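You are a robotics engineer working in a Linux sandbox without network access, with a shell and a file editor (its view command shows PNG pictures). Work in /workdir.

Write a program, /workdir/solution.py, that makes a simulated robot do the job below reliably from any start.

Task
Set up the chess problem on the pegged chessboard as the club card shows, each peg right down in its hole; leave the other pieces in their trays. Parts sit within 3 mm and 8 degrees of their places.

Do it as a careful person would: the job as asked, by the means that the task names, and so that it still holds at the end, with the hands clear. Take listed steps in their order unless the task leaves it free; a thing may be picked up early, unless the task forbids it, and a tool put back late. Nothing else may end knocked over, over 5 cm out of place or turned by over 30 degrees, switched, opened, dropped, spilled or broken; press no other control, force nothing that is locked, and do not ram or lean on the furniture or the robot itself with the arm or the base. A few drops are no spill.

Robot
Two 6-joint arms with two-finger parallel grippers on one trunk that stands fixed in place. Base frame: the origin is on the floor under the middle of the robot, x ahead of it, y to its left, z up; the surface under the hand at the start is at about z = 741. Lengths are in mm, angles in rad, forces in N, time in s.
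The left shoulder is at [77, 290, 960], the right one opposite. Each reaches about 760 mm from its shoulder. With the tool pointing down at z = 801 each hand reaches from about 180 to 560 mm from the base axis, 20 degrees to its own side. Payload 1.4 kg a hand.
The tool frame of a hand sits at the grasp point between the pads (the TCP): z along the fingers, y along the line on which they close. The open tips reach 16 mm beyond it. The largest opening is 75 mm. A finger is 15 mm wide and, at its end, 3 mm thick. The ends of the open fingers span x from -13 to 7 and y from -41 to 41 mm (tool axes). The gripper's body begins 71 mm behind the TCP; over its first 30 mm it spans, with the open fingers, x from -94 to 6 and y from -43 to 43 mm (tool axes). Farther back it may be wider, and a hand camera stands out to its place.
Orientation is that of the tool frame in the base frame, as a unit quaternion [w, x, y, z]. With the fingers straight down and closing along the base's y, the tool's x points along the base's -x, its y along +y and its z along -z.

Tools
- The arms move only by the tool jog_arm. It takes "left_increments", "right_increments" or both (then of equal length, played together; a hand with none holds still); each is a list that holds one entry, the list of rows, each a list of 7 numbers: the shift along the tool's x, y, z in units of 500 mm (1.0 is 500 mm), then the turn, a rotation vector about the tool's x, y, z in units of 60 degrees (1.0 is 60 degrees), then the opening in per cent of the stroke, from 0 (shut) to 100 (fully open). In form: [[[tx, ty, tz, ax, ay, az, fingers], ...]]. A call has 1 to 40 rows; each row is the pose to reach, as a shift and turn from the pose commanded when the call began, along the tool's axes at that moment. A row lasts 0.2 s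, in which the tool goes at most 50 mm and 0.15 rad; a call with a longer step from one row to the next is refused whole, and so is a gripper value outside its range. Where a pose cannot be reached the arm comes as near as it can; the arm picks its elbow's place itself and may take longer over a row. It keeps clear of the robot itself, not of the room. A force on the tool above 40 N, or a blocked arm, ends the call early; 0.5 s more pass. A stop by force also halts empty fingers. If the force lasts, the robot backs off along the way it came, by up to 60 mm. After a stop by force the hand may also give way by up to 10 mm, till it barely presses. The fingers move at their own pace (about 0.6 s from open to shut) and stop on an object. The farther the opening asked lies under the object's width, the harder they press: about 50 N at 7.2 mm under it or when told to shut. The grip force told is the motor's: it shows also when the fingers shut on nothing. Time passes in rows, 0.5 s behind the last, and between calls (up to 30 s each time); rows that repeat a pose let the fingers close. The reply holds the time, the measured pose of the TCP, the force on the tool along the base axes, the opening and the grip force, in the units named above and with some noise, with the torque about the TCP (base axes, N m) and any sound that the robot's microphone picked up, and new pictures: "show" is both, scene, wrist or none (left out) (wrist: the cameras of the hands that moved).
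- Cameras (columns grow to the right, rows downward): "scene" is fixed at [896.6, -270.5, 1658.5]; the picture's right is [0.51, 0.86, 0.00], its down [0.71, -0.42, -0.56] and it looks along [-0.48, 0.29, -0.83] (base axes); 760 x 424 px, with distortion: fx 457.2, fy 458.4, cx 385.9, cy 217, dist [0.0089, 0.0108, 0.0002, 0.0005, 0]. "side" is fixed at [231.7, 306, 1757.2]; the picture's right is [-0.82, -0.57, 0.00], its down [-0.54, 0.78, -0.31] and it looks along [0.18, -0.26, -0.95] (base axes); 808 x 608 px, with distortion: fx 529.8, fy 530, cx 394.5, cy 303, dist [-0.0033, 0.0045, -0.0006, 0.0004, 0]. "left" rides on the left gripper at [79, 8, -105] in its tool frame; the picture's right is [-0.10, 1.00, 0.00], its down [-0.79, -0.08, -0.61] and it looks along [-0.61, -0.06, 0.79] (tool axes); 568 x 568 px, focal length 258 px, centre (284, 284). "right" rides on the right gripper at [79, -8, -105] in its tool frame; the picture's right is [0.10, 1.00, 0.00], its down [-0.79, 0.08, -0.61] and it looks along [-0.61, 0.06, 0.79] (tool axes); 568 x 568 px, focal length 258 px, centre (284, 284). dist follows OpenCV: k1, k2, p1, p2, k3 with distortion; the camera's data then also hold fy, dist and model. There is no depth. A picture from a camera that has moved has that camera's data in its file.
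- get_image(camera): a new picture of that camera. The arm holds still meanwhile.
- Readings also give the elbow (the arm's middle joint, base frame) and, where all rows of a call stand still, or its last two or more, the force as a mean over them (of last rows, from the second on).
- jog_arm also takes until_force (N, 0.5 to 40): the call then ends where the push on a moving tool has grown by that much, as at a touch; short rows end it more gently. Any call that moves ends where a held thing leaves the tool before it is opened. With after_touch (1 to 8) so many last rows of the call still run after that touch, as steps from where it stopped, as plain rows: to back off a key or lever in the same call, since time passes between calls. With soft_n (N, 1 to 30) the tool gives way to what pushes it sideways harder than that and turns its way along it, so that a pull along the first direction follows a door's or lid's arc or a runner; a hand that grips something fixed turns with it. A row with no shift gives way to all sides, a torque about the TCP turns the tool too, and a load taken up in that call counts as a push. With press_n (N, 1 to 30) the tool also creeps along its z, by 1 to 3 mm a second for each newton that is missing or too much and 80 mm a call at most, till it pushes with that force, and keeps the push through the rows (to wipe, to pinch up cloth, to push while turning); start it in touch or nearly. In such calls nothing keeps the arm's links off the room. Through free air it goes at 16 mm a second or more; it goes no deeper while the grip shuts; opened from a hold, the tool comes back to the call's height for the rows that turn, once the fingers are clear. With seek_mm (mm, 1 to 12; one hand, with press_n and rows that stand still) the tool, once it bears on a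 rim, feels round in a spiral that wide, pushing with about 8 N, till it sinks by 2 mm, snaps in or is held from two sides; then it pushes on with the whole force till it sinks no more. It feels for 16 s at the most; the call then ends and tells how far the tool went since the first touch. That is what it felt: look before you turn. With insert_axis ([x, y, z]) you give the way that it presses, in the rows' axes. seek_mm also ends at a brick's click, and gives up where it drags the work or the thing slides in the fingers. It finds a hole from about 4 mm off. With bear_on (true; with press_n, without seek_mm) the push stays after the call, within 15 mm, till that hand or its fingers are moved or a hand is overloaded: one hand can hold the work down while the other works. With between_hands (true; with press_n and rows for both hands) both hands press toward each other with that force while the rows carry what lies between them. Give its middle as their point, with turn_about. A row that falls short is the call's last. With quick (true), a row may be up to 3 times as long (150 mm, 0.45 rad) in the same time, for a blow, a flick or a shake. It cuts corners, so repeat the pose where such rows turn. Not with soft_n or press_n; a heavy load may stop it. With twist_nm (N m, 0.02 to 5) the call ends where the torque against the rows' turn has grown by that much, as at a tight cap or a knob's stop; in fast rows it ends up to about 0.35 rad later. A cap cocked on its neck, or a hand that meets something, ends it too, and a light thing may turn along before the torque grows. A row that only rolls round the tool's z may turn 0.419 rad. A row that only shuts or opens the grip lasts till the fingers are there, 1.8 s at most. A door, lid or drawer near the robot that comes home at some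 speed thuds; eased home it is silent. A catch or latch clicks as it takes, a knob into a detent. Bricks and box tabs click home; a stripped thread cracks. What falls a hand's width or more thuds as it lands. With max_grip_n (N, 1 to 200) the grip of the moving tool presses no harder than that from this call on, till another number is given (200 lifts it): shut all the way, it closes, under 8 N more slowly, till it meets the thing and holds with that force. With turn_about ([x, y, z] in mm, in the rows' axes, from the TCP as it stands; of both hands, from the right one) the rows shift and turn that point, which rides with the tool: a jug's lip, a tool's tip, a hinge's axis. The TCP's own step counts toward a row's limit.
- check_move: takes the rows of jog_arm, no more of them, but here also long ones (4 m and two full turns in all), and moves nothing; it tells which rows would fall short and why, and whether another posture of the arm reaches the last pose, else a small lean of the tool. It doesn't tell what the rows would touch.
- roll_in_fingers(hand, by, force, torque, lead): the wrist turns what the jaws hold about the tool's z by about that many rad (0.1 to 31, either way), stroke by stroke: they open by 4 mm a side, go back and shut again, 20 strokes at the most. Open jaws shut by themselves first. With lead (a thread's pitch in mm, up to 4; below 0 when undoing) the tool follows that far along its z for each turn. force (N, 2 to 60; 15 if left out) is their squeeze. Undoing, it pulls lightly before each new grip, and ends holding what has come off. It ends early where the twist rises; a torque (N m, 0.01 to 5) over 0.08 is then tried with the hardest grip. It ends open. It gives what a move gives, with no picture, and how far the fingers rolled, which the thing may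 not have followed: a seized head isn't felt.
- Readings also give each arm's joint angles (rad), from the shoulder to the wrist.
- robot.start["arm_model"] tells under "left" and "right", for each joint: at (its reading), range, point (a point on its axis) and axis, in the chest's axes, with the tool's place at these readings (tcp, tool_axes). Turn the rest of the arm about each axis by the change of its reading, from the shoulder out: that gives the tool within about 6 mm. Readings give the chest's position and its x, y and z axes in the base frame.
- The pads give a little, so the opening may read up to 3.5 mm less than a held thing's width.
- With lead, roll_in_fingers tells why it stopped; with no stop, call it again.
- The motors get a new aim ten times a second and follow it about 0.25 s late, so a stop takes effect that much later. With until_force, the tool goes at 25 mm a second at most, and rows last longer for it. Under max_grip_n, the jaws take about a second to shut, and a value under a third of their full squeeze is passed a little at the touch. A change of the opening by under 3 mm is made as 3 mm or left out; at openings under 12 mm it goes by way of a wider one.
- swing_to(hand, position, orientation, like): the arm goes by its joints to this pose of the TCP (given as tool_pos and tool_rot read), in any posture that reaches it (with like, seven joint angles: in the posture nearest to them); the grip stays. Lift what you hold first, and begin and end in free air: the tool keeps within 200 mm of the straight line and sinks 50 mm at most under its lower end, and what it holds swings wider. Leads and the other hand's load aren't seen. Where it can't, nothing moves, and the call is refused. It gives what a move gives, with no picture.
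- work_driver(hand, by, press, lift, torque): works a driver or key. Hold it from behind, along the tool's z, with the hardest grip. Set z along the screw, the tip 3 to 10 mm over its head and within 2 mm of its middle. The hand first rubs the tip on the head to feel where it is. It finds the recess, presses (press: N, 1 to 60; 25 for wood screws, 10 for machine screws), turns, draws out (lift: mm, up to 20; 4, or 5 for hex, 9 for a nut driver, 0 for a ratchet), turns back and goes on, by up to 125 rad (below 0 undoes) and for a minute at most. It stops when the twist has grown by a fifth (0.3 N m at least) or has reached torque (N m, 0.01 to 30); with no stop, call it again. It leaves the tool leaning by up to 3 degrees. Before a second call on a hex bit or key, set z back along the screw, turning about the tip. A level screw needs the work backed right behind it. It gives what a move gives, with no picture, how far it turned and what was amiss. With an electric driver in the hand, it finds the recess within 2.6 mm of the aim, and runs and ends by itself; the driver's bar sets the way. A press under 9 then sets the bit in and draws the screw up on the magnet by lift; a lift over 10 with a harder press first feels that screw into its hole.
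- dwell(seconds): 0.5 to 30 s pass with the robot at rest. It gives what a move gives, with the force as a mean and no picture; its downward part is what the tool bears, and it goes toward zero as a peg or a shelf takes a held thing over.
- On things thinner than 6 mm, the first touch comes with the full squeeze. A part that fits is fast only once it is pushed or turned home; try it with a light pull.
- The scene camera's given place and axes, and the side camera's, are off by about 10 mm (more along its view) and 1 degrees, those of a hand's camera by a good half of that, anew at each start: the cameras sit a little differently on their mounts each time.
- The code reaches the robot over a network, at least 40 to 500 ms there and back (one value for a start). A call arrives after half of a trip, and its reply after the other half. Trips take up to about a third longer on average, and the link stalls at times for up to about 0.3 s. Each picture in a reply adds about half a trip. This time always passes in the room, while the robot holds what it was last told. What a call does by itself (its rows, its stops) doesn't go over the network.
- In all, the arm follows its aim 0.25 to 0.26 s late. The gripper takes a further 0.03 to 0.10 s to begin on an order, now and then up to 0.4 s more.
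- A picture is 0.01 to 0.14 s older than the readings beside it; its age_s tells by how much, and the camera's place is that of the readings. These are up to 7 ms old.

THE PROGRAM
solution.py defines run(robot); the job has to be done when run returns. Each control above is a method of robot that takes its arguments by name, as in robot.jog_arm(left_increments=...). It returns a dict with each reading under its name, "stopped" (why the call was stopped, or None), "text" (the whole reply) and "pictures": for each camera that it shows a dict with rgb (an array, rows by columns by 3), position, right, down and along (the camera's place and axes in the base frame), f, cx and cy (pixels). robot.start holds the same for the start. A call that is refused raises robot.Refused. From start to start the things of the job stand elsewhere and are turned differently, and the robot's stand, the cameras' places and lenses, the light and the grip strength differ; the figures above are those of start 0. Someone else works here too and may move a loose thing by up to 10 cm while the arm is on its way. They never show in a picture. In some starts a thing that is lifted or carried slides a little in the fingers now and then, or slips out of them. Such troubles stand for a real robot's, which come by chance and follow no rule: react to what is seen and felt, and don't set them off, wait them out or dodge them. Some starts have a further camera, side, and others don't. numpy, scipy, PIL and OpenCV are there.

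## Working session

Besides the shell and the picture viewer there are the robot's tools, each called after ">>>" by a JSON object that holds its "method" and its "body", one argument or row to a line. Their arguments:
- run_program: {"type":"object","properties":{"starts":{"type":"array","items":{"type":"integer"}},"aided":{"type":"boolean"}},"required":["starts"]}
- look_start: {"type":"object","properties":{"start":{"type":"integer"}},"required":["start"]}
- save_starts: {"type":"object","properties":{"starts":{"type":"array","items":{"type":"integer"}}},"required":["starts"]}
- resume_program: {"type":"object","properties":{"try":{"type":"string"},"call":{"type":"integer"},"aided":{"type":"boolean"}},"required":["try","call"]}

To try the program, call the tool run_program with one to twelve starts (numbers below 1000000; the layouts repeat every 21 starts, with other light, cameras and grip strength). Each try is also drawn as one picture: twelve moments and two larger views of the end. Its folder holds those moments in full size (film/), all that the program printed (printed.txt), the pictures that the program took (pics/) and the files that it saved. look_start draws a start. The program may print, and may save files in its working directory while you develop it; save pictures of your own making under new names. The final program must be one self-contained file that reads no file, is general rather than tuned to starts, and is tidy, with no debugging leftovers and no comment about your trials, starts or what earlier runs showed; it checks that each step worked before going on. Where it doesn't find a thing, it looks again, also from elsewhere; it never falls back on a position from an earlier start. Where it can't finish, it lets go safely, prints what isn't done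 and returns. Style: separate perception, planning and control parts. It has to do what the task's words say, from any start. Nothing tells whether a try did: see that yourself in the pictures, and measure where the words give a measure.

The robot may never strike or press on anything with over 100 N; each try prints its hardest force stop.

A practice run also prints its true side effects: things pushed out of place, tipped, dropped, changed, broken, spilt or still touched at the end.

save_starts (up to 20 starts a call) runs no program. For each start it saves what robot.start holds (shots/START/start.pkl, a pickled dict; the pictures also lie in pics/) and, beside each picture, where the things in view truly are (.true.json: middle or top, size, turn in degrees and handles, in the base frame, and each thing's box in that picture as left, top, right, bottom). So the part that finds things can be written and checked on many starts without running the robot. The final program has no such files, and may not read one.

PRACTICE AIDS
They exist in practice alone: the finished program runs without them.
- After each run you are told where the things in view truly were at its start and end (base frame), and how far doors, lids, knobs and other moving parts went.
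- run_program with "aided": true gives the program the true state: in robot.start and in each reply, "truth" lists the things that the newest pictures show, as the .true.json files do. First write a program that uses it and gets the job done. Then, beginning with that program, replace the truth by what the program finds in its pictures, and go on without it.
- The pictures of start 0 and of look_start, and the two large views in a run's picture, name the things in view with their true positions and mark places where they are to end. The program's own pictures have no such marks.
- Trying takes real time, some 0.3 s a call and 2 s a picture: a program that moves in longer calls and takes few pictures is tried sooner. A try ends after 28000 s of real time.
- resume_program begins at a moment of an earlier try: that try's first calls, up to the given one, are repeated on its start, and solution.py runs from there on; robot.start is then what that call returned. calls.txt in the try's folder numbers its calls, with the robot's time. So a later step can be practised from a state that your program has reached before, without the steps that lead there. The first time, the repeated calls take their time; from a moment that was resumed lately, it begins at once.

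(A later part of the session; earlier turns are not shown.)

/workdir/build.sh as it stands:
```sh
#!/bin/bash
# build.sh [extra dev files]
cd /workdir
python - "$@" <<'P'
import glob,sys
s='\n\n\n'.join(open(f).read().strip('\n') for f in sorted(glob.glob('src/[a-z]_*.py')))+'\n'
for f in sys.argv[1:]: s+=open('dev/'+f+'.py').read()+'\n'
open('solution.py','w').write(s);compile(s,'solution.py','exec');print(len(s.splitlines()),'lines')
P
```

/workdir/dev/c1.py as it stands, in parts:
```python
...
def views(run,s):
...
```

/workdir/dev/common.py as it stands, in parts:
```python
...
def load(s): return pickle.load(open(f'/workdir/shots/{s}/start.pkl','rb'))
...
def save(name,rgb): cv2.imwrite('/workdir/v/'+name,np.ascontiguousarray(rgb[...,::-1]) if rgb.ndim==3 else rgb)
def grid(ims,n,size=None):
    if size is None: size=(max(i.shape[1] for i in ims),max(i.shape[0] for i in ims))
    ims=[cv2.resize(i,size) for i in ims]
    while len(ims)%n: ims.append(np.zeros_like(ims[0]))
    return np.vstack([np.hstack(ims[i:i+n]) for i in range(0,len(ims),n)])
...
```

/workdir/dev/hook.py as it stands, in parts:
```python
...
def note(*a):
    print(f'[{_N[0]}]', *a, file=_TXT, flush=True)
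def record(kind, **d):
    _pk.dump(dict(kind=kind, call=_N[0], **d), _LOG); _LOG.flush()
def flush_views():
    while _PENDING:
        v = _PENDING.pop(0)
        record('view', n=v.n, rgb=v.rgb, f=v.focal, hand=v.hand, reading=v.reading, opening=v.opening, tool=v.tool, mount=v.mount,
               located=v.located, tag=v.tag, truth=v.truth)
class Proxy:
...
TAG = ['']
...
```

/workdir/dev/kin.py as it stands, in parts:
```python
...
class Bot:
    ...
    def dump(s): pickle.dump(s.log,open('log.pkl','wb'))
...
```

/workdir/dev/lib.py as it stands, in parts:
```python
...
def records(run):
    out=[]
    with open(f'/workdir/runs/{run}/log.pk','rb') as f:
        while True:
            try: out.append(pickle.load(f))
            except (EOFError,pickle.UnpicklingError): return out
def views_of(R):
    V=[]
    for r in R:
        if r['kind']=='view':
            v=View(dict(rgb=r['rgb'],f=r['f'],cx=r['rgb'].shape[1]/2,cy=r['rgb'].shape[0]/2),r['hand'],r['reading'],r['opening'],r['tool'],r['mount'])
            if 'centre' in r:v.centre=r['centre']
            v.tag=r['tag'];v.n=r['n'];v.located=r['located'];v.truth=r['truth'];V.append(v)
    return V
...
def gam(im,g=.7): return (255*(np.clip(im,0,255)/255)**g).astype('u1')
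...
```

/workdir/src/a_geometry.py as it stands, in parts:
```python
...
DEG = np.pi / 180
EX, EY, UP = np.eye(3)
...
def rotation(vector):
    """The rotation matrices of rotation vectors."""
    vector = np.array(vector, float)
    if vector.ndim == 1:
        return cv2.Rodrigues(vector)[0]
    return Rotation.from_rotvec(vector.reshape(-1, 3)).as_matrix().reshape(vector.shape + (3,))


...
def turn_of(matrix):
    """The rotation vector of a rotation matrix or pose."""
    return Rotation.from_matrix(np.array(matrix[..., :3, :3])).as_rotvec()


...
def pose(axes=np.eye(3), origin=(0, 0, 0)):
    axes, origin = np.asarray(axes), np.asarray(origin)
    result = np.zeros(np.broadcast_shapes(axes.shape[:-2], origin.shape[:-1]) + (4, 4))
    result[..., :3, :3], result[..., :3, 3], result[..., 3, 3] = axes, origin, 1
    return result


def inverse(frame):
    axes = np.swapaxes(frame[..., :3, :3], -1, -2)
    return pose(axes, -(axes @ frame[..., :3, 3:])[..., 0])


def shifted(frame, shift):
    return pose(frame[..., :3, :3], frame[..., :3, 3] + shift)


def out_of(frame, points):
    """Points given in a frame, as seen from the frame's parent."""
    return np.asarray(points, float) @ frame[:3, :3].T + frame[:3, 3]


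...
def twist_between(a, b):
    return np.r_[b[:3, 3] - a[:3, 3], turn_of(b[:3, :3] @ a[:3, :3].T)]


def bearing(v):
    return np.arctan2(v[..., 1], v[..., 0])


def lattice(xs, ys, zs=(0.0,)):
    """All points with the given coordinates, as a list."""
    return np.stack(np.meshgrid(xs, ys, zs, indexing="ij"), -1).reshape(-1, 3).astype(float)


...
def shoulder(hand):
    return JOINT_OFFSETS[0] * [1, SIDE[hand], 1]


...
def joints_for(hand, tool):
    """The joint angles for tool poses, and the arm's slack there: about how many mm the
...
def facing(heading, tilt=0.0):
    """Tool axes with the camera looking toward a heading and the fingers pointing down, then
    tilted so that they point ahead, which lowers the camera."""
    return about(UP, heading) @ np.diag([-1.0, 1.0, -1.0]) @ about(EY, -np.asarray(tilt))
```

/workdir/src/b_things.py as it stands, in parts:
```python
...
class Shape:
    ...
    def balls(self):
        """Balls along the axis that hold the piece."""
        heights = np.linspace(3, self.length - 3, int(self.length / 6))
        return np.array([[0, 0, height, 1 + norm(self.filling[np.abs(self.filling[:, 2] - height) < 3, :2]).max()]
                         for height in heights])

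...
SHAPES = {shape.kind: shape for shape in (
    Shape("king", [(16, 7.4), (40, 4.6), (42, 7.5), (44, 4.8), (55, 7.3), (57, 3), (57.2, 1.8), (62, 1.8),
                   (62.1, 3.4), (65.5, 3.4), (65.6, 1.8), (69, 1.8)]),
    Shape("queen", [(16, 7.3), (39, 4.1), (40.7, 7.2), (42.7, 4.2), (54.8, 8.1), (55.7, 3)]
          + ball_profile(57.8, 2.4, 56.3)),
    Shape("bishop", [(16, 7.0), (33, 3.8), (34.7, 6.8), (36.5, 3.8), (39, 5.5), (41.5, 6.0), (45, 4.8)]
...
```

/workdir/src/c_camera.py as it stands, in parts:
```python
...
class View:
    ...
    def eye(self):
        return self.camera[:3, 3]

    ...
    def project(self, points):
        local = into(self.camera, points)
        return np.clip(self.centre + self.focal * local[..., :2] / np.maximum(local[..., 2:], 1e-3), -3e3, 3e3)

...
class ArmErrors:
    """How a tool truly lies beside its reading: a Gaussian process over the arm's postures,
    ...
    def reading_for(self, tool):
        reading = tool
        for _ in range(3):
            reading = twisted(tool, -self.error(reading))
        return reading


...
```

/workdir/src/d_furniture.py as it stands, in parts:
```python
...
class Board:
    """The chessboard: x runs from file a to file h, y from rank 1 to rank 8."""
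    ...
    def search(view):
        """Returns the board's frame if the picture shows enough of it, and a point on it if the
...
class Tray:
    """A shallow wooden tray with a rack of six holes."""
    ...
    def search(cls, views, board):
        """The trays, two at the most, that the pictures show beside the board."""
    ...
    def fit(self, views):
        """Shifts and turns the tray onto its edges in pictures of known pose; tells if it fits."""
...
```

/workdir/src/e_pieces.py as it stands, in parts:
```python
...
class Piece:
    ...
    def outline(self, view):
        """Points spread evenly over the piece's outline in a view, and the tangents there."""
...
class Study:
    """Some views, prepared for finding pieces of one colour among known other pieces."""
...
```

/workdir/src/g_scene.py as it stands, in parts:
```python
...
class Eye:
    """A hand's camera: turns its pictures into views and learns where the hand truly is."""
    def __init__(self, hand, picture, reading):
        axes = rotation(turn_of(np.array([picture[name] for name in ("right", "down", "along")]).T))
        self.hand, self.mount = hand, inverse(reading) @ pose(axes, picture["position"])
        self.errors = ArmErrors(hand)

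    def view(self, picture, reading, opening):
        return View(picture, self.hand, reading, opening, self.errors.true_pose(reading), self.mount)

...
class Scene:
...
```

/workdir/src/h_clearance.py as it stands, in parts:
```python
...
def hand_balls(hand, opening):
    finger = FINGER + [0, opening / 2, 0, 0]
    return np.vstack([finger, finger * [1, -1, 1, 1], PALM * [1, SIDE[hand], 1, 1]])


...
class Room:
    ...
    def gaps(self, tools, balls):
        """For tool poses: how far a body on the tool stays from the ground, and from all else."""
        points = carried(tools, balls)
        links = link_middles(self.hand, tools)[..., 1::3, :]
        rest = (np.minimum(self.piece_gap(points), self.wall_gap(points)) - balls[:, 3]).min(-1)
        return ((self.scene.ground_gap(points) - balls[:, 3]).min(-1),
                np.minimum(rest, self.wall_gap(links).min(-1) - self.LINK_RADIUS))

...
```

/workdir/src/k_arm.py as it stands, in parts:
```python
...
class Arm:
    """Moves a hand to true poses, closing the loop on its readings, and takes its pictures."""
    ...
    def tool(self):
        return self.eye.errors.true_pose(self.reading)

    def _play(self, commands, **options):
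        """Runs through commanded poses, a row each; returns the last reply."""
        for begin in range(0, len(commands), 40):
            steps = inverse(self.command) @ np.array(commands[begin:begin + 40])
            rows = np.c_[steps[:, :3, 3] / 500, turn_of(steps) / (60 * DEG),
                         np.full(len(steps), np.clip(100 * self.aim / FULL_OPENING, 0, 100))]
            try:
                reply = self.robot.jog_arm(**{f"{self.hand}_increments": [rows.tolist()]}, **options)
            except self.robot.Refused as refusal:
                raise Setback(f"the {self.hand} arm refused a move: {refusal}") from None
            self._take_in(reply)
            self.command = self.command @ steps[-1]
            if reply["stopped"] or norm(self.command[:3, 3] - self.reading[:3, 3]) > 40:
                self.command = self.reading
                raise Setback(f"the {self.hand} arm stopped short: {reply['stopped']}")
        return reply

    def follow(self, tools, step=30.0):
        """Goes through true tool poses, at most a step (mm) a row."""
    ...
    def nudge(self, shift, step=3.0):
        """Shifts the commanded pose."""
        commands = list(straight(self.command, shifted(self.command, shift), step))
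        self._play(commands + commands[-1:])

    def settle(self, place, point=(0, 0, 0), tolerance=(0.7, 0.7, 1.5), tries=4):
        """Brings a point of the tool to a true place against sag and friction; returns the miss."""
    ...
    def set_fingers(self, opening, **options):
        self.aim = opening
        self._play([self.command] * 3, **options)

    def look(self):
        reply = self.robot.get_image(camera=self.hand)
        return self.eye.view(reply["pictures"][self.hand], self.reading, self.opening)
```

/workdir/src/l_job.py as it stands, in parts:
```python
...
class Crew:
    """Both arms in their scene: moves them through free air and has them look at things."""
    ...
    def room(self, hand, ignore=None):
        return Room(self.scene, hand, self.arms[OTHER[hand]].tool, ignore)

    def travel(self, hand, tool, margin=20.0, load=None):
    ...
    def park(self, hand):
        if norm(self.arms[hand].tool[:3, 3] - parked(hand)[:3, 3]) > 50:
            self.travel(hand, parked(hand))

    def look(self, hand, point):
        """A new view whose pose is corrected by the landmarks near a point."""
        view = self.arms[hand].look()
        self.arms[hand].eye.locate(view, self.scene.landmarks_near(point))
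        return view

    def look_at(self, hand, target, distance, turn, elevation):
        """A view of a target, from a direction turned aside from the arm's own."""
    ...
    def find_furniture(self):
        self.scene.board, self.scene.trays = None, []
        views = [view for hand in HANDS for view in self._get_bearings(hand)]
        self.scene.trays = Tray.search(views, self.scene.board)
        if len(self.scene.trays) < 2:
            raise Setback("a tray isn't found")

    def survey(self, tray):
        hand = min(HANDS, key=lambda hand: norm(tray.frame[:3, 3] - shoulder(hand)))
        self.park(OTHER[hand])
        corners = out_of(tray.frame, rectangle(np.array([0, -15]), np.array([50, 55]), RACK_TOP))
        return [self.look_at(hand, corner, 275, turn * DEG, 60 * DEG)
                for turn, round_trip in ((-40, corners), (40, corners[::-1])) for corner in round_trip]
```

```bash
cd /workdir && cat > dev/ed.py <<'P'
def sub(f,a,b,n=1):
    f='/workdir/'+f;s=open(f).read();assert s.count(a)>=1,(f,a);assert n!=1 or s.count(a)==1,('many',f,a);open(f,'w').write(s.replace(a,b))
P
cd dev && python - <<'P'
from ed import sub
sub('src/g_scene.py','''        axes = rotation(turn_of(np.array([picture[name] for name in ("right", "down", "along")]).T))
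        self.hand, self.mount = hand, inverse(reading) @ pose(axes, picture["position"])
        self.errors = ArmErrors(hand)

    def view(self, picture, reading, opening):
        return''','''        self.hand, self.errors = hand, ArmErrors(hand)
        self.mount = self.given_mount = inverse(reading) @ self._given_pose(picture)

    @staticmethod
    def _given_pose(picture):
        axes = np.array([picture[name] for name in ("right", "down", "along")]).T
        return pose(rotation(turn_of(axes)), picture["position"])

    def view(self, picture, opening):
        reading = self._given_pose(picture) @ inverse(self.given_mount)
        return''')
sub('src/k_arm.py','''        return self.eye.view(reply["pictures"][self.hand], self.reading, self.opening)''','''        view = self.eye.view(reply["pictures"][self.hand], self.opening)
        self.reading = view.reading
        return view''')
P
cat >> hook.py <<'P'
def snapshot(c, name, **extra):
    flush_views(); S = c.scene
    st = dict(board=S.board.frame, trays=[t.frame for t in S.trays], pieces=[(p.colour, p.shape.kind, p.frame) for p in S.pieces], truth=dict(TRUTH), extra=extra, n=_N[0],
              arms={h: dict(command=a.command, aim=a.aim, reading=a.reading, opening=a.opening, mount=a.eye.mount, given=a.eye.given_mount,
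                            err={k: v for k, v in vars(a.eye.errors).items()}) for h, a in c.arms.items()})
    _pk.dump(st, open(f'state_{name}.pk', 'wb')); print('snapshot', name, _N[0])
def restore(robot, path, cls=None):
    st = _pk.load(open('/workdir/runs/' + path + '.pk', 'rb')); cls = cls or Crew; c = cls.__new__(cls); S = c.scene = Scene()
    S.board = Board(st['board']); S.trays = [Tray(f) for f in st['trays']]; S.pieces = [Piece(a, SHAPES[k], f) for a, k, f in st['pieces']]
    TRUTH.update(st['truth']); c.arms = {}; _N[0] = st['n']
    for h, d in st['arms'].items():
        a = c.arms[h] = Arm.__new__(Arm); a.robot = robot; a.hand = h
        a.command, a.aim, a.reading, a.opening = d['command'], d['aim'], d['reading'], d['opening']; a.force = np.zeros(3)
        e = a.eye = Eye.__new__(Eye); e.hand = h; e.mount = d['mount']; e.given_mount = d['given']; e.errors = ArmErrors(h); vars(e.errors).update(d['err'])
    record('scene', board=S.board.frame, trays=[t.frame for t in S.trays])
    return c, st['extra']
P
cat > e5.py <<'P'
def run(robot):
    robot=Proxy(robot);c=Crew(robot);t0=_time.process_time()
    import os;print(os.getcwd(),os.path.exists('/workdir/runs/007_start0/log.pk'))
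    try:
        TAG[0]='over';c.find_furniture();flush_views();S=c.scene
        record('scene',board=S.board.frame,trays=[t.frame for t in S.trays])
        for t,n in zip(sorted(S.trays,key=lambda t:t.frame[1,3]),('black','white')):
            TAG[0]='survey '+n;V=c.survey(t);V=[v for v in V if v.located]
            spots=out_of(t.frame,lattice(np.arange(-215,216,3),np.arange(-230,165,3)))
            S.pieces+=Study(S,V,n).search(spots,SHAPES.values())
        c.park('left');c.arms['left'].nudge(np.zeros(3))
        for p in S.pieces:print(p,p.middle,p.axis*10)
        snapshot(c,'a')
        print(robot.last['time'],_time.process_time()-t0)
    except Exception: print(_tb.format_exc()[-600:])
    flush_views();record('truth',truth=TRUTH)
P
cd .. && ./build.sh hook e5
```

```text
1547 lines
```

>>> {"method": "run_program", "body": {
  "starts": [0],
  "aided": true
}}

```text
start 0: the program ran to its end; ended at 90 s after 53 calls; force stops 0; side effects: none; picture: runs/008_start0/film.png
truly, at the start (base frame, mm): pegged chessboard middle [575.0, 14.0, 752.0], turned -97.0 degrees; white pegged king middle [462.0, 329.0, 755.0], turned 175.0 degrees; white pegged pawn middle [475.0, 387.0, 766.0], turned 138.0 degrees; white pegged knight middle [650.0, 414.0, 754.0], turned 12.0 degrees; white pegged queen middle [588.0, 237.0, 758.0], turned 168.0 degrees; black pegged pawn middle [417.0, -161.0, 766.0], turned -15.0 degrees; black pegged rook middle [460.0, -329.0, 771.0], turned -96.0 degrees; black pegged king middle [469.0, -370.0, 755.0], turned 86.0 degrees; black pegged pawn middle [479.0, -165.0, 766.0], turned 38.0 degrees; black pegged queen middle [466.0, -269.0, 778.0], turned -96.0 degrees; black chessmen tray middle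 [530.0, -276.0, 750.0], turned -96.0 degrees; black pegged knight middle [529.0, -336.0, 773.0], turned -96.0 degrees; white chessmen tray middle [595.0, 361.0, 750.0], turned -96.0 degrees; white pegged rook middle [536.0, 427.0, 771.0], turned -96.0 degrees
truly, at the end (base frame, mm): pegged chessboard middle [575.0, 14.0, 752.0], turned -97.0 degrees; white pegged king middle [462.0, 329.0, 755.0], turned 175.0 degrees; white pegged pawn middle [475.0, 387.0, 766.0], turned 138.0 degrees; white pegged knight middle [650.0, 414.0, 754.0], turned 12.0 degrees; white pegged queen middle [588.0, 237.0, 758.0], turned 168.0 degrees; black pegged pawn middle [417.0, -161.0, 766.0], turned -15.0 degrees; black pegged rook middle [460.0, -329.0, 771.0], turned -96.0 degrees; black pegged king middle [469.0, -370.0, 755.0], turned 86.0 degrees; black pegged pawn middle [479.0, -165.0, 766.0], turned 38.0 degrees; black pegged queen middle [466.0, -269.0, 778.0], turned -96.0 degrees; black chessmen tray middle [530.0, -276.0, 750.0], turned -96.0 degrees; black pegged knight middle [529.0, -336.0, 773.0], turned -96.0 degrees; white pegged rook middle [536.0, 427.0, 771.0], turned -96.0 degrees; white chessmen tray middle [595.0, 361.0, 750.0], turned -96.0 degrees; white pegged bishop middle [606.0, 420.0, 775.0], turned -96.0 degrees; sandwich press switch middle [395.0, -673.0, 929.0], turned to -7.0 degrees (shut -7.0, open 7.0)
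truly, parts that move: sandwich press switch turns from -7 (shut) to 7 (open) degrees: -7 at the start, -7 to -7 on the way, -7 at the end
/workdir/runs/008_start0 True
black queen [ 478.3 -297.5  776.7] [ 0.  -0.1 10. ]
black rook [ 473.3 -357.3  768.3] [ 0. -0. 10.]
black pawn [ 427.8 -190.   764.9] [-0.1  0.  10. ]
black knight [ 543.  -362.8  770.6] [ 0.1  0.  10. ]
black pawn [ 489.8 -193.1  764.9] [-0.   0.1 10. ]
black king [ 483.  -398.1  753.8] [10.  -0.4 -0.6]
white rook [535.3 400.7 770.5] [ 0. -0. 10.]
white pawn [474.9 359.5 765.6] [-0.  -0.1 10. ]
white bishop [605.3 395.  773.6] [ 0.1  0.  10. ]
white king [463.6 301.3 754.4] [ 0.8 10.  -0.5]
white knight [649.3 390.  752.6] [ 2.  -9.7 -1.4]
white queen [590.5 211.6 756.9] [ -0.2 -10.    0.8]
snapshot a 53
90.2 24.396127274
```

```bash
cd /workdir/dev && cat > xl.py <<'P'
def tr(c,name):
    t=TRUTH[name];return f"{t['centre']} t{t['tilt']} y{t['yaw']} z{t['foot_top_z']} @{t['call']}"
def st(c,h,label=''):
    a=c.arms[h];l=a.robot.last
    note(label,h[0],'tool',a.tool[:3,3],'cmd-read',a.command[:3,3]-a.reading[:3,3],'F',a.force,'open',a.opening,l.get(h+'_finger_force'),l.get('sound') or '')
def lk(c,h,p,label):
    TAG[0]=label;a=c.arms[h];T=a.tool;v=c.look(h,p);note('look',label,h[0],v.located,twist_between(T,v.tool)*[1,1,1,57,57,57]);return v
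def grasp_pose(p,s,heading,tilt,pad=(-1,0,9)):
    A=facing(heading,tilt);return pose(A,p.at(s)-A@np.array(pad,float))
def approach(c,h,G,p,name,opening=36,ups=(50,20)):
    a=c.arms[h];a.aim=opening
    c.travel(h,shifted(G,UP*ups[0]),10);lk(c,h,p.middle,'hover')
    for u in ups[1:]:
        a.follow([shifted(G,UP*u)],10);lk(c,h,p.middle,'near');a.settle(G[:3,3]+UP*u);st(c,h,'near')
    a.nudge(G[:3,3]-a.tool[:3,3],5);st(c,h,'down');m=a.settle(G[:3,3],tries=2);st(c,h,f'settled {m}')
    v=lk(c,h,p.middle,'at');note('miss',G[:3,3]-v.tool[:3,3],tr(c,name));return v
def find(c,name,k=0): return [p for p in c.scene.pieces if str(p)==name][k]
def inhand(c,h,p,views,label):
    a=c.arms[h];old=inverse(views[0].tool)@p.frame
    for W in ([views[:1],views] if len(views)>1 else [views]):
        q=replace(p);R=views[0].tool[:3,:3];K=np.zeros((6,6));K[:3,:3]=R@np.diag([.1,4,.1])@R.T;K[3:,3:]=R@np.diag([1000,30,1000])@R.T
        ag=Study(c.scene,W,p.colour,[o for o in c.scene.pieces if o is not p]).fit(q,Study.COARSE[1:]+Study.FINE[2:],K);new=inverse(views[0].tool)@q.frame
        note('inhand',label,len(W),round(ag,2),'tip',old[:3,3],'->',new[:3,3],'axis',old[:3,2]*57,new[:3,2]*57)
    p.frame=q.frame;record('fit',views=[v.n for v in views],piece=(p.colour,p.shape.kind,p.frame));return new
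P
cat > e6.py <<'P'
def run(robot):
    robot=Proxy(robot);c,_=restore(robot,'008_start0/state_a');S=c.scene;h='right';a=c.arms[h];N='black pegged rook'
    try:
        p=find(c,'black rook');G=grasp_pose(p,40,bearing(p.middle-shoulder(h))+20*DEG,42*DEG)
        approach(c,h,G,p,N)
        a.set_fingers(0,max_grip_n=20);st(c,h,'closed');note(robot.last['text']);v=lk(c,h,p.middle,'closed');note(tr(c,N))
        grip=inverse(v.tool)@p.frame
        for k in range(3): a.nudge(UP*7);st(c,h,'lift')
        a.nudge(UP*40,10);v=lk(c,h,p.middle,'lifted');note(tr(c,N));p.frame=v.tool@grip;grip=inhand(c,h,p,[v],'lifted')
        hole=S.board.hole('h6');A=facing(bearing(hole-shoulder(h)),42*DEG);T=pose(A,hole-A@grip[:3,3]);S.pieces.remove(p)
        note('slack',joints_for(h,a.eye.errors.reading_for(T))[1])
        c.travel(h,shifted(T,UP*25),15,np.c_[out_of(grip,p.shape.balls[:,:3]),p.shape.balls[:,3]])
        v=lk(c,h,hole,'above');a.follow([shifted(T,UP*10)],8);v=lk(c,h,hole,'above2')
        TAG[0]='obs';w=c.look_at('left',hole+UP*25,200,-30*DEG,35*DEG);p.frame=v.tool@grip;grip=inhand(c,h,p,[v,w],'above');note(tr(c,N))
        m=a.settle(hole+UP*5,grip[:3,3],(.5,.5,1.5));st(c,h,f'over {m}')
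        v=lk(c,h,hole,'over');w=lk(c,'left',hole,'over');p.frame=v.tool@grip;grip=inhand(c,h,p,[v,w],'over');note('tip-hole',p.at(0)-hole,tr(c,N))
        snapshot(c,'b',grip=grip)
        for k in range(7):
            a.nudge(-UP*3);st(c,h,'push');note('tip-hole',out_of(a.tool,grip[:3,3])-hole)
            if k%2==0:v=lk(c,h,hole,'push');w=lk(c,'left',hole,'push');p.frame=v.tool@grip;grip=inhand(c,h,p,[v,w],'push');note('tip-hole',p.at(0)-hole,tr(c,N))
        a.set_fingers(32);st(c,h,'open');a.nudge(-a.tool[:3,2]*30+UP*10,8);v=lk(c,h,hole,'end');w=lk(c,'left',hole,'end');note(tr(c,N))
    except Exception: print(_tb.format_exc()[-600:])
    flush_views();record('truth',truth=TRUTH)
P
cat > show.py <<'P'
"show.py run [first last] : all views, with fitted pieces"
from lib import *
run=sys.argv[1];R=records(run);V=views_of(R)
if len(sys.argv)>2:V=[v for v in V if int(sys.argv[2])<=v.n<=int(sys.argv[3])]
ims=[]
for v in V:
    im=gam(v.rgb).copy()
    for r in R:
        if r['kind']=='fit' and v.n in r['views']:
            p=Piece(r['piece'][0],SHAPES[r['piece'][1]],r['piece'][2])
            for a in v.project(p.outline(v)[0])[::2]:cv2.circle(im,tuple(a.round().astype(int).tolist()),1,(0,255,0),-1)
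    cv2.putText(im,f'{v.n} {v.hand[0]} {v.tag}',(5,25),0,.9,(255,255,0),2);ims.append(im)
n=min(5,int(np.ceil(np.sqrt(len(ims)*1.3))));s=min(568,1500//n);save('show.png',grid(ims,n,(s,s)))
P
cd .. && ./build.sh hook xl e6
```

```text
1579 lines
```

>>> {"method": "resume_program", "body": {
  "try": "008_start0",
  "call": 53,
  "aided": true
}}

```text
start 0: the program ran to its end; ended at 136 s after 34 calls; force stops 0; side effects: ch board is still touched; ch black rook2 is still touched; picture: runs/009_start0/film.png
truly, at the start (base frame, mm): pegged chessboard middle [575.0, 14.0, 752.0], turned -97.0 degrees; white pegged king middle [462.0, 329.0, 755.0], turned 175.0 degrees; white pegged pawn middle [475.0, 387.0, 766.0], turned 138.0 degrees; white pegged knight middle [650.0, 414.0, 754.0], turned 12.0 degrees; white pegged queen middle [588.0, 237.0, 758.0], turned 168.0 degrees; black pegged pawn middle [417.0, -161.0, 766.0], turned -15.0 degrees; black pegged rook middle [460.0, -329.0, 771.0], turned -96.0 degrees; black pegged king middle [469.0, -370.0, 755.0], turned 86.0 degrees; black pegged pawn middle [479.0, -165.0, 766.0], turned 38.0 degrees; black pegged queen middle [466.0, -269.0, 778.0], turned -96.0 degrees; black chessmen tray middle [530.0, -276.0, 750.0], turned -96.0 degrees; black pegged knight middle [529.0, -336.0, 773.0], turned -96.0 degrees; white chessmen tray middle [595.0, 361.0, 750.0], turned -96.0 degrees; white pegged rook middle [536.0, 427.0, 771.0], turned -96.0 degrees
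truly, at the end (base frame, mm): pegged chessboard middle [575.0, 14.0, 752.0], turned -97.0 degrees; white pegged king middle [462.0, 329.0, 755.0], turned 175.0 degrees; white pegged pawn middle [475.0, 387.0, 766.0], turned 138.0 degrees; white pegged knight middle [650.0, 414.0, 754.0], turned 12.0 degrees; white pegged queen middle [588.0, 237.0, 758.0], turned 168.0 degrees; black pegged pawn middle [417.0, -161.0, 766.0], turned -15.0 degrees; black pegged rook middle [611.0, -93.0, 779.0], turned -81.0 degrees; black pegged king middle [469.0, -370.0, 755.0], turned 86.0 degrees; black pegged pawn middle [479.0, -165.0, 766.0], turned 38.0 degrees; black chessmen tray middle [530.0, -276.0, 750.0], turned -96.0 degrees; chess club card middle [839.0, 7.0, 874.0], turned -94.0 degrees; black pegged queen middle [466.0, -269.0, 778.0], turned -96.0 degrees; white patch plug middle [753.0, -293.0, 752.0], turned -5.0 degrees; white patch plug middle [784.0, -295.0, 752.0], turned -5.0 degrees; black pegged knight middle [529.0, -336.0, 773.0], turned -96.0 degrees; green patch plug middle [836.0, -300.0, 752.0], turned -5.0 degrees
truly, parts that move: sandwich press switch turns from -7 (shut) to 7 (open) degrees: -7 at the start, -7 to -7 on the way, -7 at the end
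snapshot b 82
Traceback (most recent call last):
  File "solution.py", line 1574, in run
    a.nudge(-UP*3);st(c,h,'push');note('tip-hole',out_of(a.tool,grip[:3,3])-hole)
    ~~~~~~~^^^^^^^
  File "solution.py", line 1366, in nudge
    self._play(commands + commands[-1:])
    ~~~~~~~~~~^^^^^^^^^^^^^^^^^^^^^^^^^^
  File "solution.py", line 1348, in _play
    raise Setback(f"the {self.hand} arm stopped short: {reply['stopped']}")
<run_path>.Setback: the right arm stopped short: None
```

```bash
cd /workdir/dev; cat ../runs/009_start0/notes.txt; python show.py 009_start0
```

```text
[55] look hover r True [-0.3  1.   1.4 -0.1 -0.3  0.1]
[57] look near r True [ 0.3 -0.4  0.1  0.1 -0.5 -0.1]
[59] near r tool [ 466.1 -358.8  810.8] cmd-read [1.2 0.9 0.7] F [-0.5 -0.1  1.5] open 36.0 0.1 
[60] down r tool [ 465.3 -358.3  791.9] cmd-read [2.4 0.6 0.3] F [-1.5  0.4  0.7] open 36.0 0.1 
[62] settled [-0.1 -0.3  0.7] r tool [ 466.8 -358.5  790.7] cmd-read [ 1.8 -0.2  0.5] F [-1.3  0.5  0.7] open 36.0 0.0 
[63] look at r True [ 0.7 -0.9 -0.2  0.1 -0.3  0.1]
[63] miss [-0.9  0.6  0.8] [460.0, -329.0, 771.0] t0 y-96.0 z[748.0, 794.0] @63
[64] closed r tool [ 468.8 -360.3  791.1] cmd-read [ 0.7  0.4 -0.2] F [-0.5  0.1  0.3] open 15.8 15.7 
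[64] time: 104.5
left_tool_pos: [286.4, 331.6, 936.7]
left_tool_rot: [0.03, -0.008, 0.999, 0.005]
left_contact_force: [1.5, 0.0, 0.3]
left_mean force: [1.79, 0.45, 0.62]
left_moment: [0.03, 0.01, 0.04]
left_grip_width: 74.9
left_finger_force: 0.2
left_joint angles: [-0.117, -0.04, 0.0, 2.03, 1.091, 1.574, -0.101]
left_elbow: [69.1, 301.0, 1224.1]
right_tool_pos: [457.4, -331.0, 791.3]
right_tool_rot: [0.358, -0.047, 0.931, 0.048]
right_contact_force: [0.3, 0.9, -0.2]
right_mean force: [-0.51, 0.05, 0.34]
right_moment: [-0.01, 0.0, -0.03]
right_grip_width: 15.8
right_finger_force: 15.7
right_joint angles: [-0.152, 0.407, 0.0, 2.335, -0.312, 1.349, -0.169]
right_elbow: [183.0, -318.8, 1202.0]
right joints allow a turn about the tool's z of: [2.269, -1.92]
chest position: [-0.1, -0.1, 960.0]
chest axes: [[1.0, 0.0, 0.0], [0.0, 1.0, 0.0], [0.0, 0.0, 1.0]]
[65] look closed r True [ 0.   1.   0.1  0.1 -0.2  0.1]
[65] [460.0, -330.0, 772.0] t1 y-96.0 z[748.0, 795.0] @65
[66] lift r tool [ 468.6 -359.2  796.7] cmd-read [ 0.9 -0.3  1.2] F [-1.1 -0.4 -1.1] open 15.8 15.8 
[67] lift r tool [ 468.6 -359.6  803. ] cmd-read [0.9 0.1 1.9] F [-0.2 -0.1 -2.5] open 15.8 16.0 
[68] lift r tool [ 468.7 -358.6  810.6] cmd-read [ 0.8 -0.9  1.2] F [ 0.1 -0.6 -2. ] open 15.8 16.4 
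[70] look lifted r True [-0.4 -0.8 -0.4  0.   0.1 -0.2]
[70] [460.0, -330.0, 829.0] t1 y-96.0 z[806.0, 852.0] @70
[70] inhand lifted 1 0.69 tip [27.4  1.1 37.1] -> [24.3  0.7 38.3] axis [-38.5  -0.1 -42. ] [-39.   -0.8 -41.6]
[70] slack 84.91706047441562
[72] look above r True [-0.3 -0.5  1.2 -0.  -0.2  0.2]
[74] look above2 r True [ 0.2  0.3  0.4  0.  -0.  -0.1]
[76] inhand above 1 0.69 tip [24.3  0.7 38.3] -> [24.2  0.7 38.6] axis [-39.   -0.8 -41.6] [-38.8  -0.7 -41.8]
[76] inhand above 2 0.6 tip [24.3  0.7 38.3] -> [25.6  0.5 35.6] axis [-39.   -0.8 -41.6] [-39.2  -0.6 -41.4]
[76] [603.0, -96.0, 799.0] t1 y-90.0 z[775.0, 822.0] @76
[80] over [1.5 0.3 2.2] r tool [ 609.5 -123.5  809.4] cmd-read [ 1.8 -0.3  2. ] F [ 2.2  0.3 -0.1] open 15.8 16.4 
[81] look over r True [-0.4  0.6 -0.6 -0.   0.1 -0.1]
[82] look over l True [-0.2  0.1 -0.9  0.   0.1 -0. ]
[82] inhand over 1 0.71 tip [25.6  0.5 35.6] -> [24.4  0.7 37.9] axis [-39.2  -0.6 -41.4] [-38.5  -0.8 -42. ]
[82] inhand over 2 0.57 tip [25.6  0.5 35.6] -> [25.7  0.6 35.6] axis [-39.2  -0.6 -41.4] [-39.5  -0.7 -41.1]
[82] tip-hole [-2.   0.3  2.1] [605.0, -95.0, 789.0] t1 y-90.0 z[766.0, 812.0] @82
[83] push r tool [ 609.  -123.4  806.8] cmd-read [ 2.2  0.  -1.7] F [0.8 0.1 0.6] open 15.8 16.4 
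[83] tip-hole [-2.  -0.1  0.2]
[84] look push r True [ 0.2  0.5  0.6  0.1 -0.1 -0.1]
[85] look push l True [ 0. -0. -0.  0.  0. -0.]
[85] inhand push 1 0.68 tip [25.7  0.6 35.6] -> [24.1  0.8 38.7] axis [-39.5  -0.7 -41.1] [-38.6  -0.9 -41.9]
[85] inhand push 2 0.56 tip [25.7  0.6 35.6] -> [25.8  0.6 35.4] axis [-39.5  -0.7 -41.1] [-39.8  -0.8 -40.8]
[85] tip-hole [-2.   0.4  0.8] [605.0, -95.0, 787.0] t1 y-90.0 z[764.0, 811.0] @85
[86] push r tool [ 609.8 -123.   799.9] cmd-read [  2.6   1.1 -13.3] F [-0.2 -0.3  0.7] open 15.8 16.4 
[86] tip-hole [-1.3  0.2 -6.7]
```

View /workdir/v/show.png

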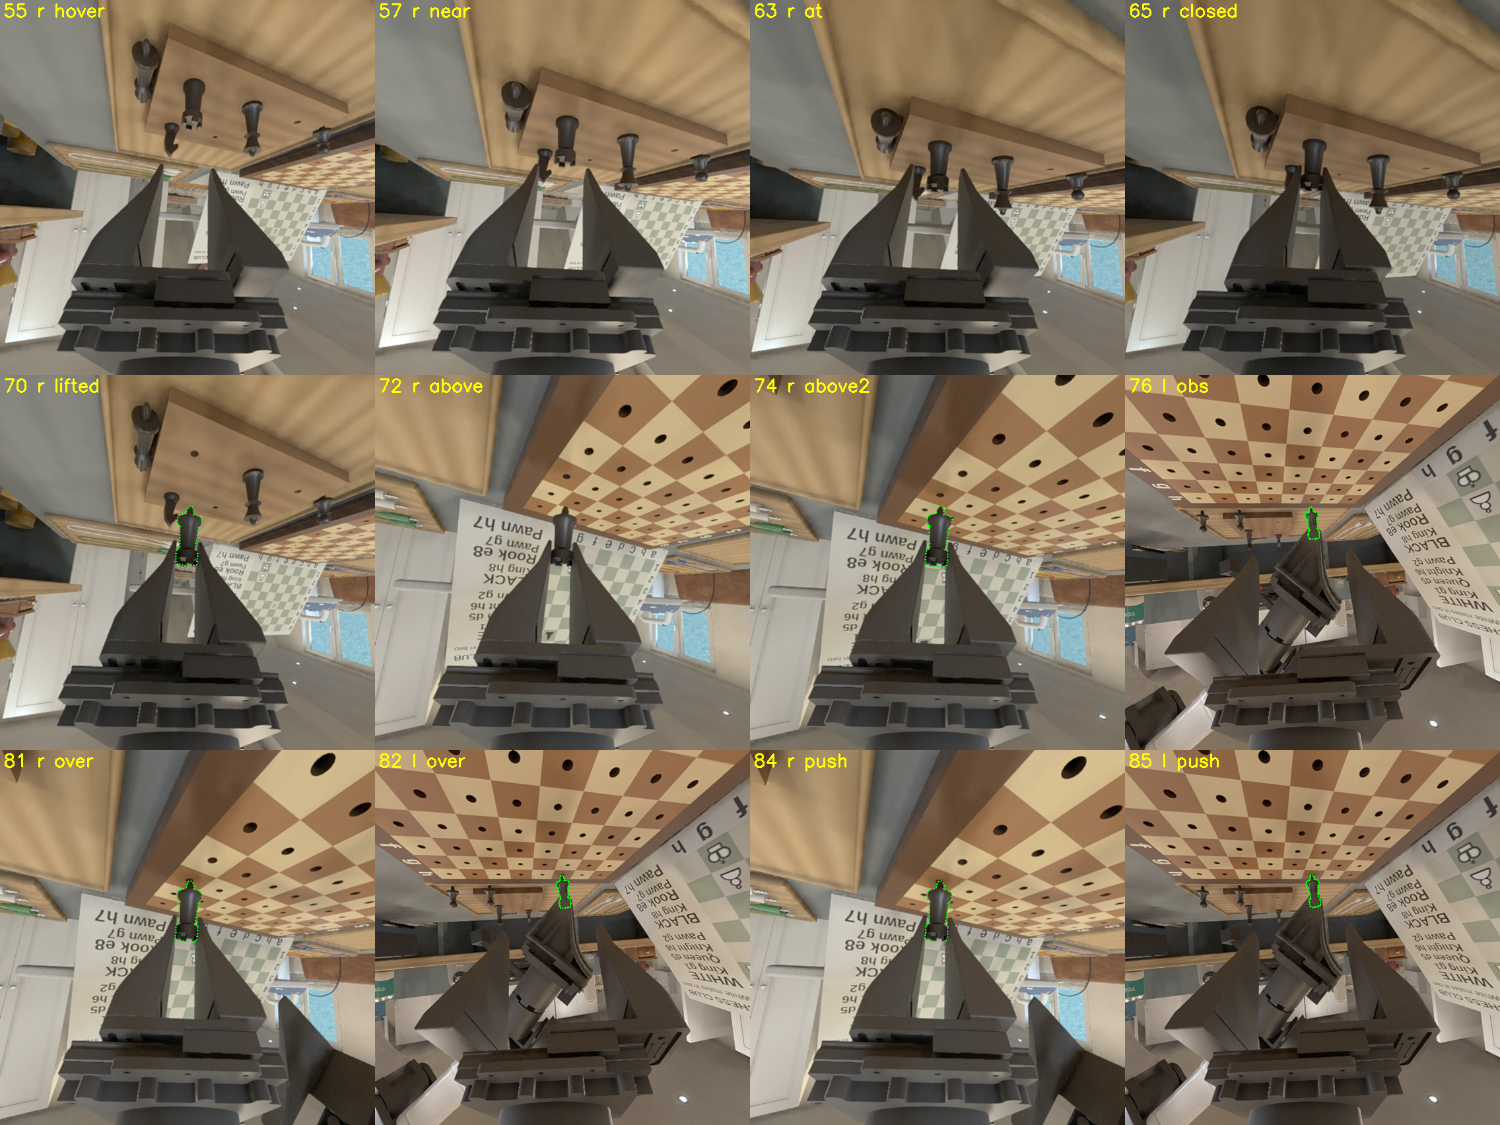

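```bash
cd /workdir/dev; python - <<'P'
from ed import sub
sub('src/k_arm.py','''            steps = inverse(self.command) @ np.array(commands[begin:begin + 40])
''','''            batch = np.array(commands[begin:begin + 40])
            steps = inverse(self.command) @ batch
''')
sub('src/k_arm.py','self.command = self.command @ steps[-1]','self.command = batch[-1]')
P
cd .. && ./build.sh hook xl e6
```

```text
1580 lines
```

>>> {"method": "resume_program", "body": {
  "try": "008_start0",
  "call": 53,
  "aided": true
}}

```text
start 0: the program ran to its end; ended at 152 s after 49 calls; force stops 0; side effects: none; picture: runs/010_start0/film.png
truly, at the start (base frame, mm): pegged chessboard middle [575.0, 14.0, 752.0], turned -97.0 degrees; white pegged king middle [462.0, 329.0, 755.0], turned 175.0 degrees; white pegged pawn middle [475.0, 387.0, 766.0], turned 138.0 degrees; white pegged knight middle [650.0, 414.0, 754.0], turned 12.0 degrees; white pegged queen middle [588.0, 237.0, 758.0], turned 168.0 degrees; black pegged pawn middle [417.0, -161.0, 766.0], turned -15.0 degrees; black pegged rook middle [460.0, -329.0, 771.0], turned -96.0 degrees; black pegged king middle [469.0, -370.0, 755.0], turned 86.0 degrees; black pegged pawn middle [479.0, -165.0, 766.0], turned 38.0 degrees; black pegged queen middle [466.0, -269.0, 778.0], turned -96.0 degrees; black chessmen tray middle [530.0, -276.0, 750.0], turned -96.0 degrees; black pegged knight middle [529.0, -336.0, 773.0], turned -96.0 degrees; white chessmen tray middle [595.0, 361.0, 750.0], turned -96.0 degrees; white pegged rook middle [536.0, 427.0, 771.0], turned -96.0 degrees
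truly, at the end (base frame, mm): pegged chessboard middle [575.0, 14.0, 752.0], turned -97.0 degrees; white pegged king middle [462.0, 329.0, 755.0], turned 175.0 degrees; white pegged pawn middle [475.0, 387.0, 766.0], turned 138.0 degrees; white pegged knight middle [650.0, 414.0, 754.0], turned 12.0 degrees; white pegged queen middle [588.0, 237.0, 758.0], turned 168.0 degrees; black pegged pawn middle [417.0, -161.0, 766.0], turned -15.0 degrees; black pegged rook middle [606.0, -96.0, 777.0], turned -90.0 degrees; black pegged king middle [469.0, -370.0, 755.0], turned 86.0 degrees; black pegged pawn middle [479.0, -165.0, 766.0], turned 38.0 degrees; black chessmen tray middle [530.0, -276.0, 750.0], turned -96.0 degrees; black pegged queen middle [466.0, -269.0, 778.0], turned -96.0 degrees; black pegged knight middle [529.0, -336.0, 773.0], turned -96.0 degrees; chess club card middle [839.0, 7.0, 874.0], turned -94.0 degrees; white patch plug middle [753.0, -293.0, 752.0], turned -5.0 degrees; white patch plug middle [784.0, -295.0, 752.0], turned -5.0 degrees; green patch plug middle [836.0, -300.0, 752.0], turned -5.0 degrees
truly, parts that move: sandwich press switch turns from -7 (shut) to 7 (open) degrees: -7 at the start, -7 to -7 on the way, -7 at the end
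snapshot b 83
```

```bash
cd /workdir/dev; tail -n +37 ../runs/010_start0/notes.txt | grep -v "inhand push 1"
```

```text
[71] [459.0, -329.0, 830.0] t1 y-96.0 z[807.0, 854.0] @71
[71] inhand lifted 1 0.69 tip [26.2  1.4 37.1] -> [22.8  1.1 38.8] axis [-38.5  -0.2 -42.1] [-38.7  -1.  -41.8]
[71] slack 86.48582054229001
[73] look above r True [-0.5  0.3  0.9 -0.1 -0.1  0.1]
[75] look above2 r True [-0.3  1.1 -0.  -0.  -0.   0.1]
[77] inhand above 1 0.69 tip [22.8  1.1 38.8] -> [22.6  1.2 39.4] axis [-38.7  -1.  -41.8] [-38.6  -1.3 -41.9]
[77] inhand above 2 0.58 tip [22.8  1.1 38.8] -> [24.3  1.  35.5] axis [-38.7  -1.  -41.8] [-39.2  -1.2 -41.4]
[77] [601.0, -97.0, 799.0] t1 y-90.0 z[776.0, 822.0] @77
[81] over [0.9 0.3 1.8] r tool [ 609.5 -124.4  808.9] cmd-read [1.7 0.8 2. ] F [-2.4 -0.1 -0.1] open 15.8 16.5 
[82] look over r True [ 0.1  0.3 -0.6 -0.1 -0.  -0. ]
[83] look over l True [-0.1  0.  -1.1  0.   0.1  0. ]
[83] inhand over 1 0.7 tip [24.3  1.  35.5] -> [23.2  1.1 37.6] axis [-39.2  -1.2 -41.4] [-38.7  -1.4 -41.9]
[83] inhand over 2 0.58 tip [24.3  1.  35.5] -> [24.4  0.9 35.5] axis [-39.2  -1.2 -41.4] [-39.6  -1.2 -40.9]
[83] tip-hole [-0.9 -0.1  2.5] [606.0, -96.0, 789.0] t1 y-90.0 z[766.0, 812.0] @83
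[84] push r tool [ 609.8 -124.5  807.4] cmd-read [ 1.4  0.9 -0.3] F [-2.4 -0.2  0.9] open 15.8 16.0 
[84] tip-hole [-0.7 -0.5  1.7]
[85] look push r True [ 0.2  0.5  0.8 -0.  -0.2 -0.1]
[86] look push l True [ 0. -0. -0.  0.  0.  0.]
[86] inhand push 2 0.6 tip [24.4  0.9 35.5] -> [24.4  1.  35.6] axis [-39.6  -1.2 -40.9] [-39.5  -1.2 -41.1]
[86] tip-hole [-0.2  0.1  2.4] [606.0, -96.0, 789.0] t1 y-90.0 z[766.0, 812.0] @86
[87] push r tool [ 610.  -123.8  806.7] cmd-read [ 1.2  0.3 -1.9] F [-0.6 -0.5  0.7] open 15.8 15.7 
[87] tip-hole [-0.3  0.2  0.9]
[88] push r tool [ 609.3 -123.6  803. ] cmd-read [ 1.8  0.1 -1.2] F [-0.1  1.   0. ] open 15.8 16.0 
[88] tip-hole [-0.8  0.4 -2.8]
[89] look push r True [ 0.6 -0.4 -0.   0.  -0.  -0.1]
[90] look push l True [-0. -0. -0.  0. -0. -0.]
[90] inhand push 2 0.58 tip [24.4  1.  35.6] -> [24.7  0.9 35.4] axis [-39.5  -1.2 -41.1] [-40.1  -1.  -40.5]
[90] tip-hole [-0.5 -0.1 -2.9] [607.0, -96.0, 784.0] t1 y-90.0 z[761.0, 807.0] @90
[91] push r tool [ 610.3 -125.2  799.7] cmd-read [ 1.4  0.6 -0.8] F [-0.2  0.7  1.4] open 15.8 16.0 
[91] tip-hole [-0.2 -1.4 -6.2]
[92] push r tool [ 610.6 -125.5  796.4] cmd-read [ 1.2  0.9 -0.5] F [-1.5 -0.2  0.5] open 15.8 15.8 
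[92] tip-hole [-0.1 -1.6 -9.5]
[93] look push r True [-0.4  1.6  0.1 -0.  -0.   0.1]
[94] look push l True [ 0. -0.  0.  0. -0.  0.]
[94] inhand push 2 0.57 tip [24.7  0.9 35.4] -> [25.2  1.  34.8] axis [-40.1  -1.  -40.5] [-41.2  -1.4 -39.4]
[94] tip-hole [-1.3 -0.1 -9.3] [607.0, -96.0, 777.0] t1 y-90.0 z[754.0, 801.0] @94
[95] push r tool [ 610.8 -123.9  795.3] cmd-read [ 0.6  0.4 -2.6] F [-1.2  0.2  4. ] open 15.8 19.5 
[95] tip-hole [ -0.5  -0.1 -10.5]
[96] push r tool [ 613.3 -122.7  795.1] cmd-read [-2.  -0.7 -5.4] F [-3.4 -0.9  4.9] open 15.8 19.6 
[96] tip-hole [  2.6   1.3 -10.6]
[97] look push r True [ 0.5  0.   1.2  0.1 -0.2 -0.1]
[98] look push l True [-0.1 -0.   0.1  0.  -0.  -0. ]
[98] inhand push 2 0.55 tip [25.2  1.  34.8] -> [29.2  0.4 30.5] axis [-41.2  -1.4 -39.4] [-46.4  -0.5 -33.1]
[98] tip-hole [-2.2 -1.  -8.9] [608.0, -96.0, 778.0] t7 y-90.0 z[753.0, 802.0] @98
[99] open r tool [ 612.9 -123.9  793.2] cmd-read [-1.1  0.  -2.3] F [-1.6 -0.4  1.6] open 32.0 0.0 
[101] look end r True [-0.3  0.2 -1.8 -0.1  0.1 -0.1]
[102] look end l True [ 0.1  0.  -0.1 -0.   0.   0. ]
[102] [606.0, -96.0, 777.0] t0 y-90.0 z[754.0, 800.0] @102
```

```bash
cd /workdir/dev && cat > e7.py <<'P'
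def run(robot):
    robot=Proxy(robot);c,_=restore(robot,'008_start0/state_a');S=c.scene;h='left';a=c.arms[h];N='white pegged king'
    try:
        p=find(c,'white king');G=grasp_pose(p,54,bearing(p.axis),0*DEG,(0,0,11))
        note('slack',joints_for(h,G)[1],c.room(h,p).gaps(G,hand_balls(h,34)))
        approach(c,h,G,p,N,34,(50,18))
        a.set_fingers(0,max_grip_n=20);st(c,h,'closed');v=lk(c,h,p.middle,'closed');note(tr(c,N))
        grip=inverse(v.tool)@p.frame
        a.nudge(UP*15,5);v=lk(c,h,p.middle,'lifted');note(tr(c,N));p.frame=v.tool@grip;grip=inhand(c,h,p,[v],'lifted')
        snapshot(c,'b',grip=grip)
        for f in (10,6,4,3,2,1.5,1):
            a.set_fingers(0,max_grip_n=f);a.nudge(UP*3);st(c,h,f'grip {f}');v=lk(c,h,p.middle,f'grip {f}');note(tr(c,N))
        for k in range(4):
            a.nudge(UP*10,5);st(c,h,'up');v=lk(c,h,p.middle,'up');note(tr(c,N))
    except Exception: print(_tb.format_exc()[-600:])
    flush_views();record('truth',truth=TRUTH)
P
cd .. && ./build.sh hook xl e7
```

```text
1573 lines
```

>>> {"method": "resume_program", "body": {
  "try": "008_start0",
  "call": 53,
  "aided": true
}}

```text
start 0: the program ran to its end; ended at 132 s after 41 calls; force stops 0; side effects: ch white king1 is still touched; picture: runs/011_start0/film.png
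truly, at the start (base frame, mm): pegged chessboard middle [575.0, 14.0, 752.0], turned -97.0 degrees; white pegged king middle [462.0, 329.0, 755.0], turned 175.0 degrees; white pegged pawn middle [475.0, 387.0, 766.0], turned 138.0 degrees; white pegged knight middle [650.0, 414.0, 754.0], turned 12.0 degrees; white pegged queen middle [588.0, 237.0, 758.0], turned 168.0 degrees; black pegged pawn middle [417.0, -161.0, 766.0], turned -15.0 degrees; black pegged rook middle [460.0, -329.0, 771.0], turned -96.0 degrees; black pegged king middle [469.0, -370.0, 755.0], turned 86.0 degrees; black pegged pawn middle [479.0, -165.0, 766.0], turned 38.0 degrees; black pegged queen middle [466.0, -269.0, 778.0], turned -96.0 degrees; black chessmen tray middle [530.0, -276.0, 750.0], turned -96.0 degrees; black pegged knight middle [529.0, -336.0, 773.0], turned -96.0 degrees; white chessmen tray middle [595.0, 361.0, 750.0], turned -96.0 degrees; white pegged rook middle [536.0, 427.0, 771.0], turned -96.0 degrees
truly, at the end (base frame, mm): pegged chessboard middle [575.0, 14.0, 752.0], turned -97.0 degrees; white pegged king middle [463.0, 330.0, 828.0], turned 174.0 degrees; white pegged pawn middle [450.0, 401.0, 757.0], turned 113.0 degrees; white pegged knight middle [650.0, 414.0, 754.0], turned 12.0 degrees; white pegged queen middle [588.0, 237.0, 758.0], turned 168.0 degrees; black pegged pawn middle [417.0, -161.0, 766.0], turned -15.0 degrees; black pegged rook middle [460.0, -329.0, 771.0], turned -96.0 degrees; black pegged king middle [469.0, -370.0, 755.0], turned 86.0 degrees; black pegged pawn middle [479.0, -165.0, 766.0], turned 38.0 degrees; white pegged rook middle [536.0, 427.0, 771.0], turned -96.0 degrees; white chessmen tray middle [595.0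, 361.0, 750.0], turned -96.0 degrees; white pegged bishop middle [606.0, 420.0, 775.0], turned -96.0 degrees; black pegged queen middle [466.0, -269.0, 778.0], turned -96.0 degrees; black chessmen tray middle [530.0, -276.0, 750.0], turned -96.0 degrees; black pegged knight middle [529.0, -336.0, 773.0], turned -96.0 degrees; blue patch plug middle [804.0, 329.0, 752.0], turned 174.0 degrees
truly, parts that move: sandwich press switch turns from -7 (shut) to 7 (open) degrees: -7 at the start, -7 to -7 on the way, -7 at the end
snapshot b 65
```

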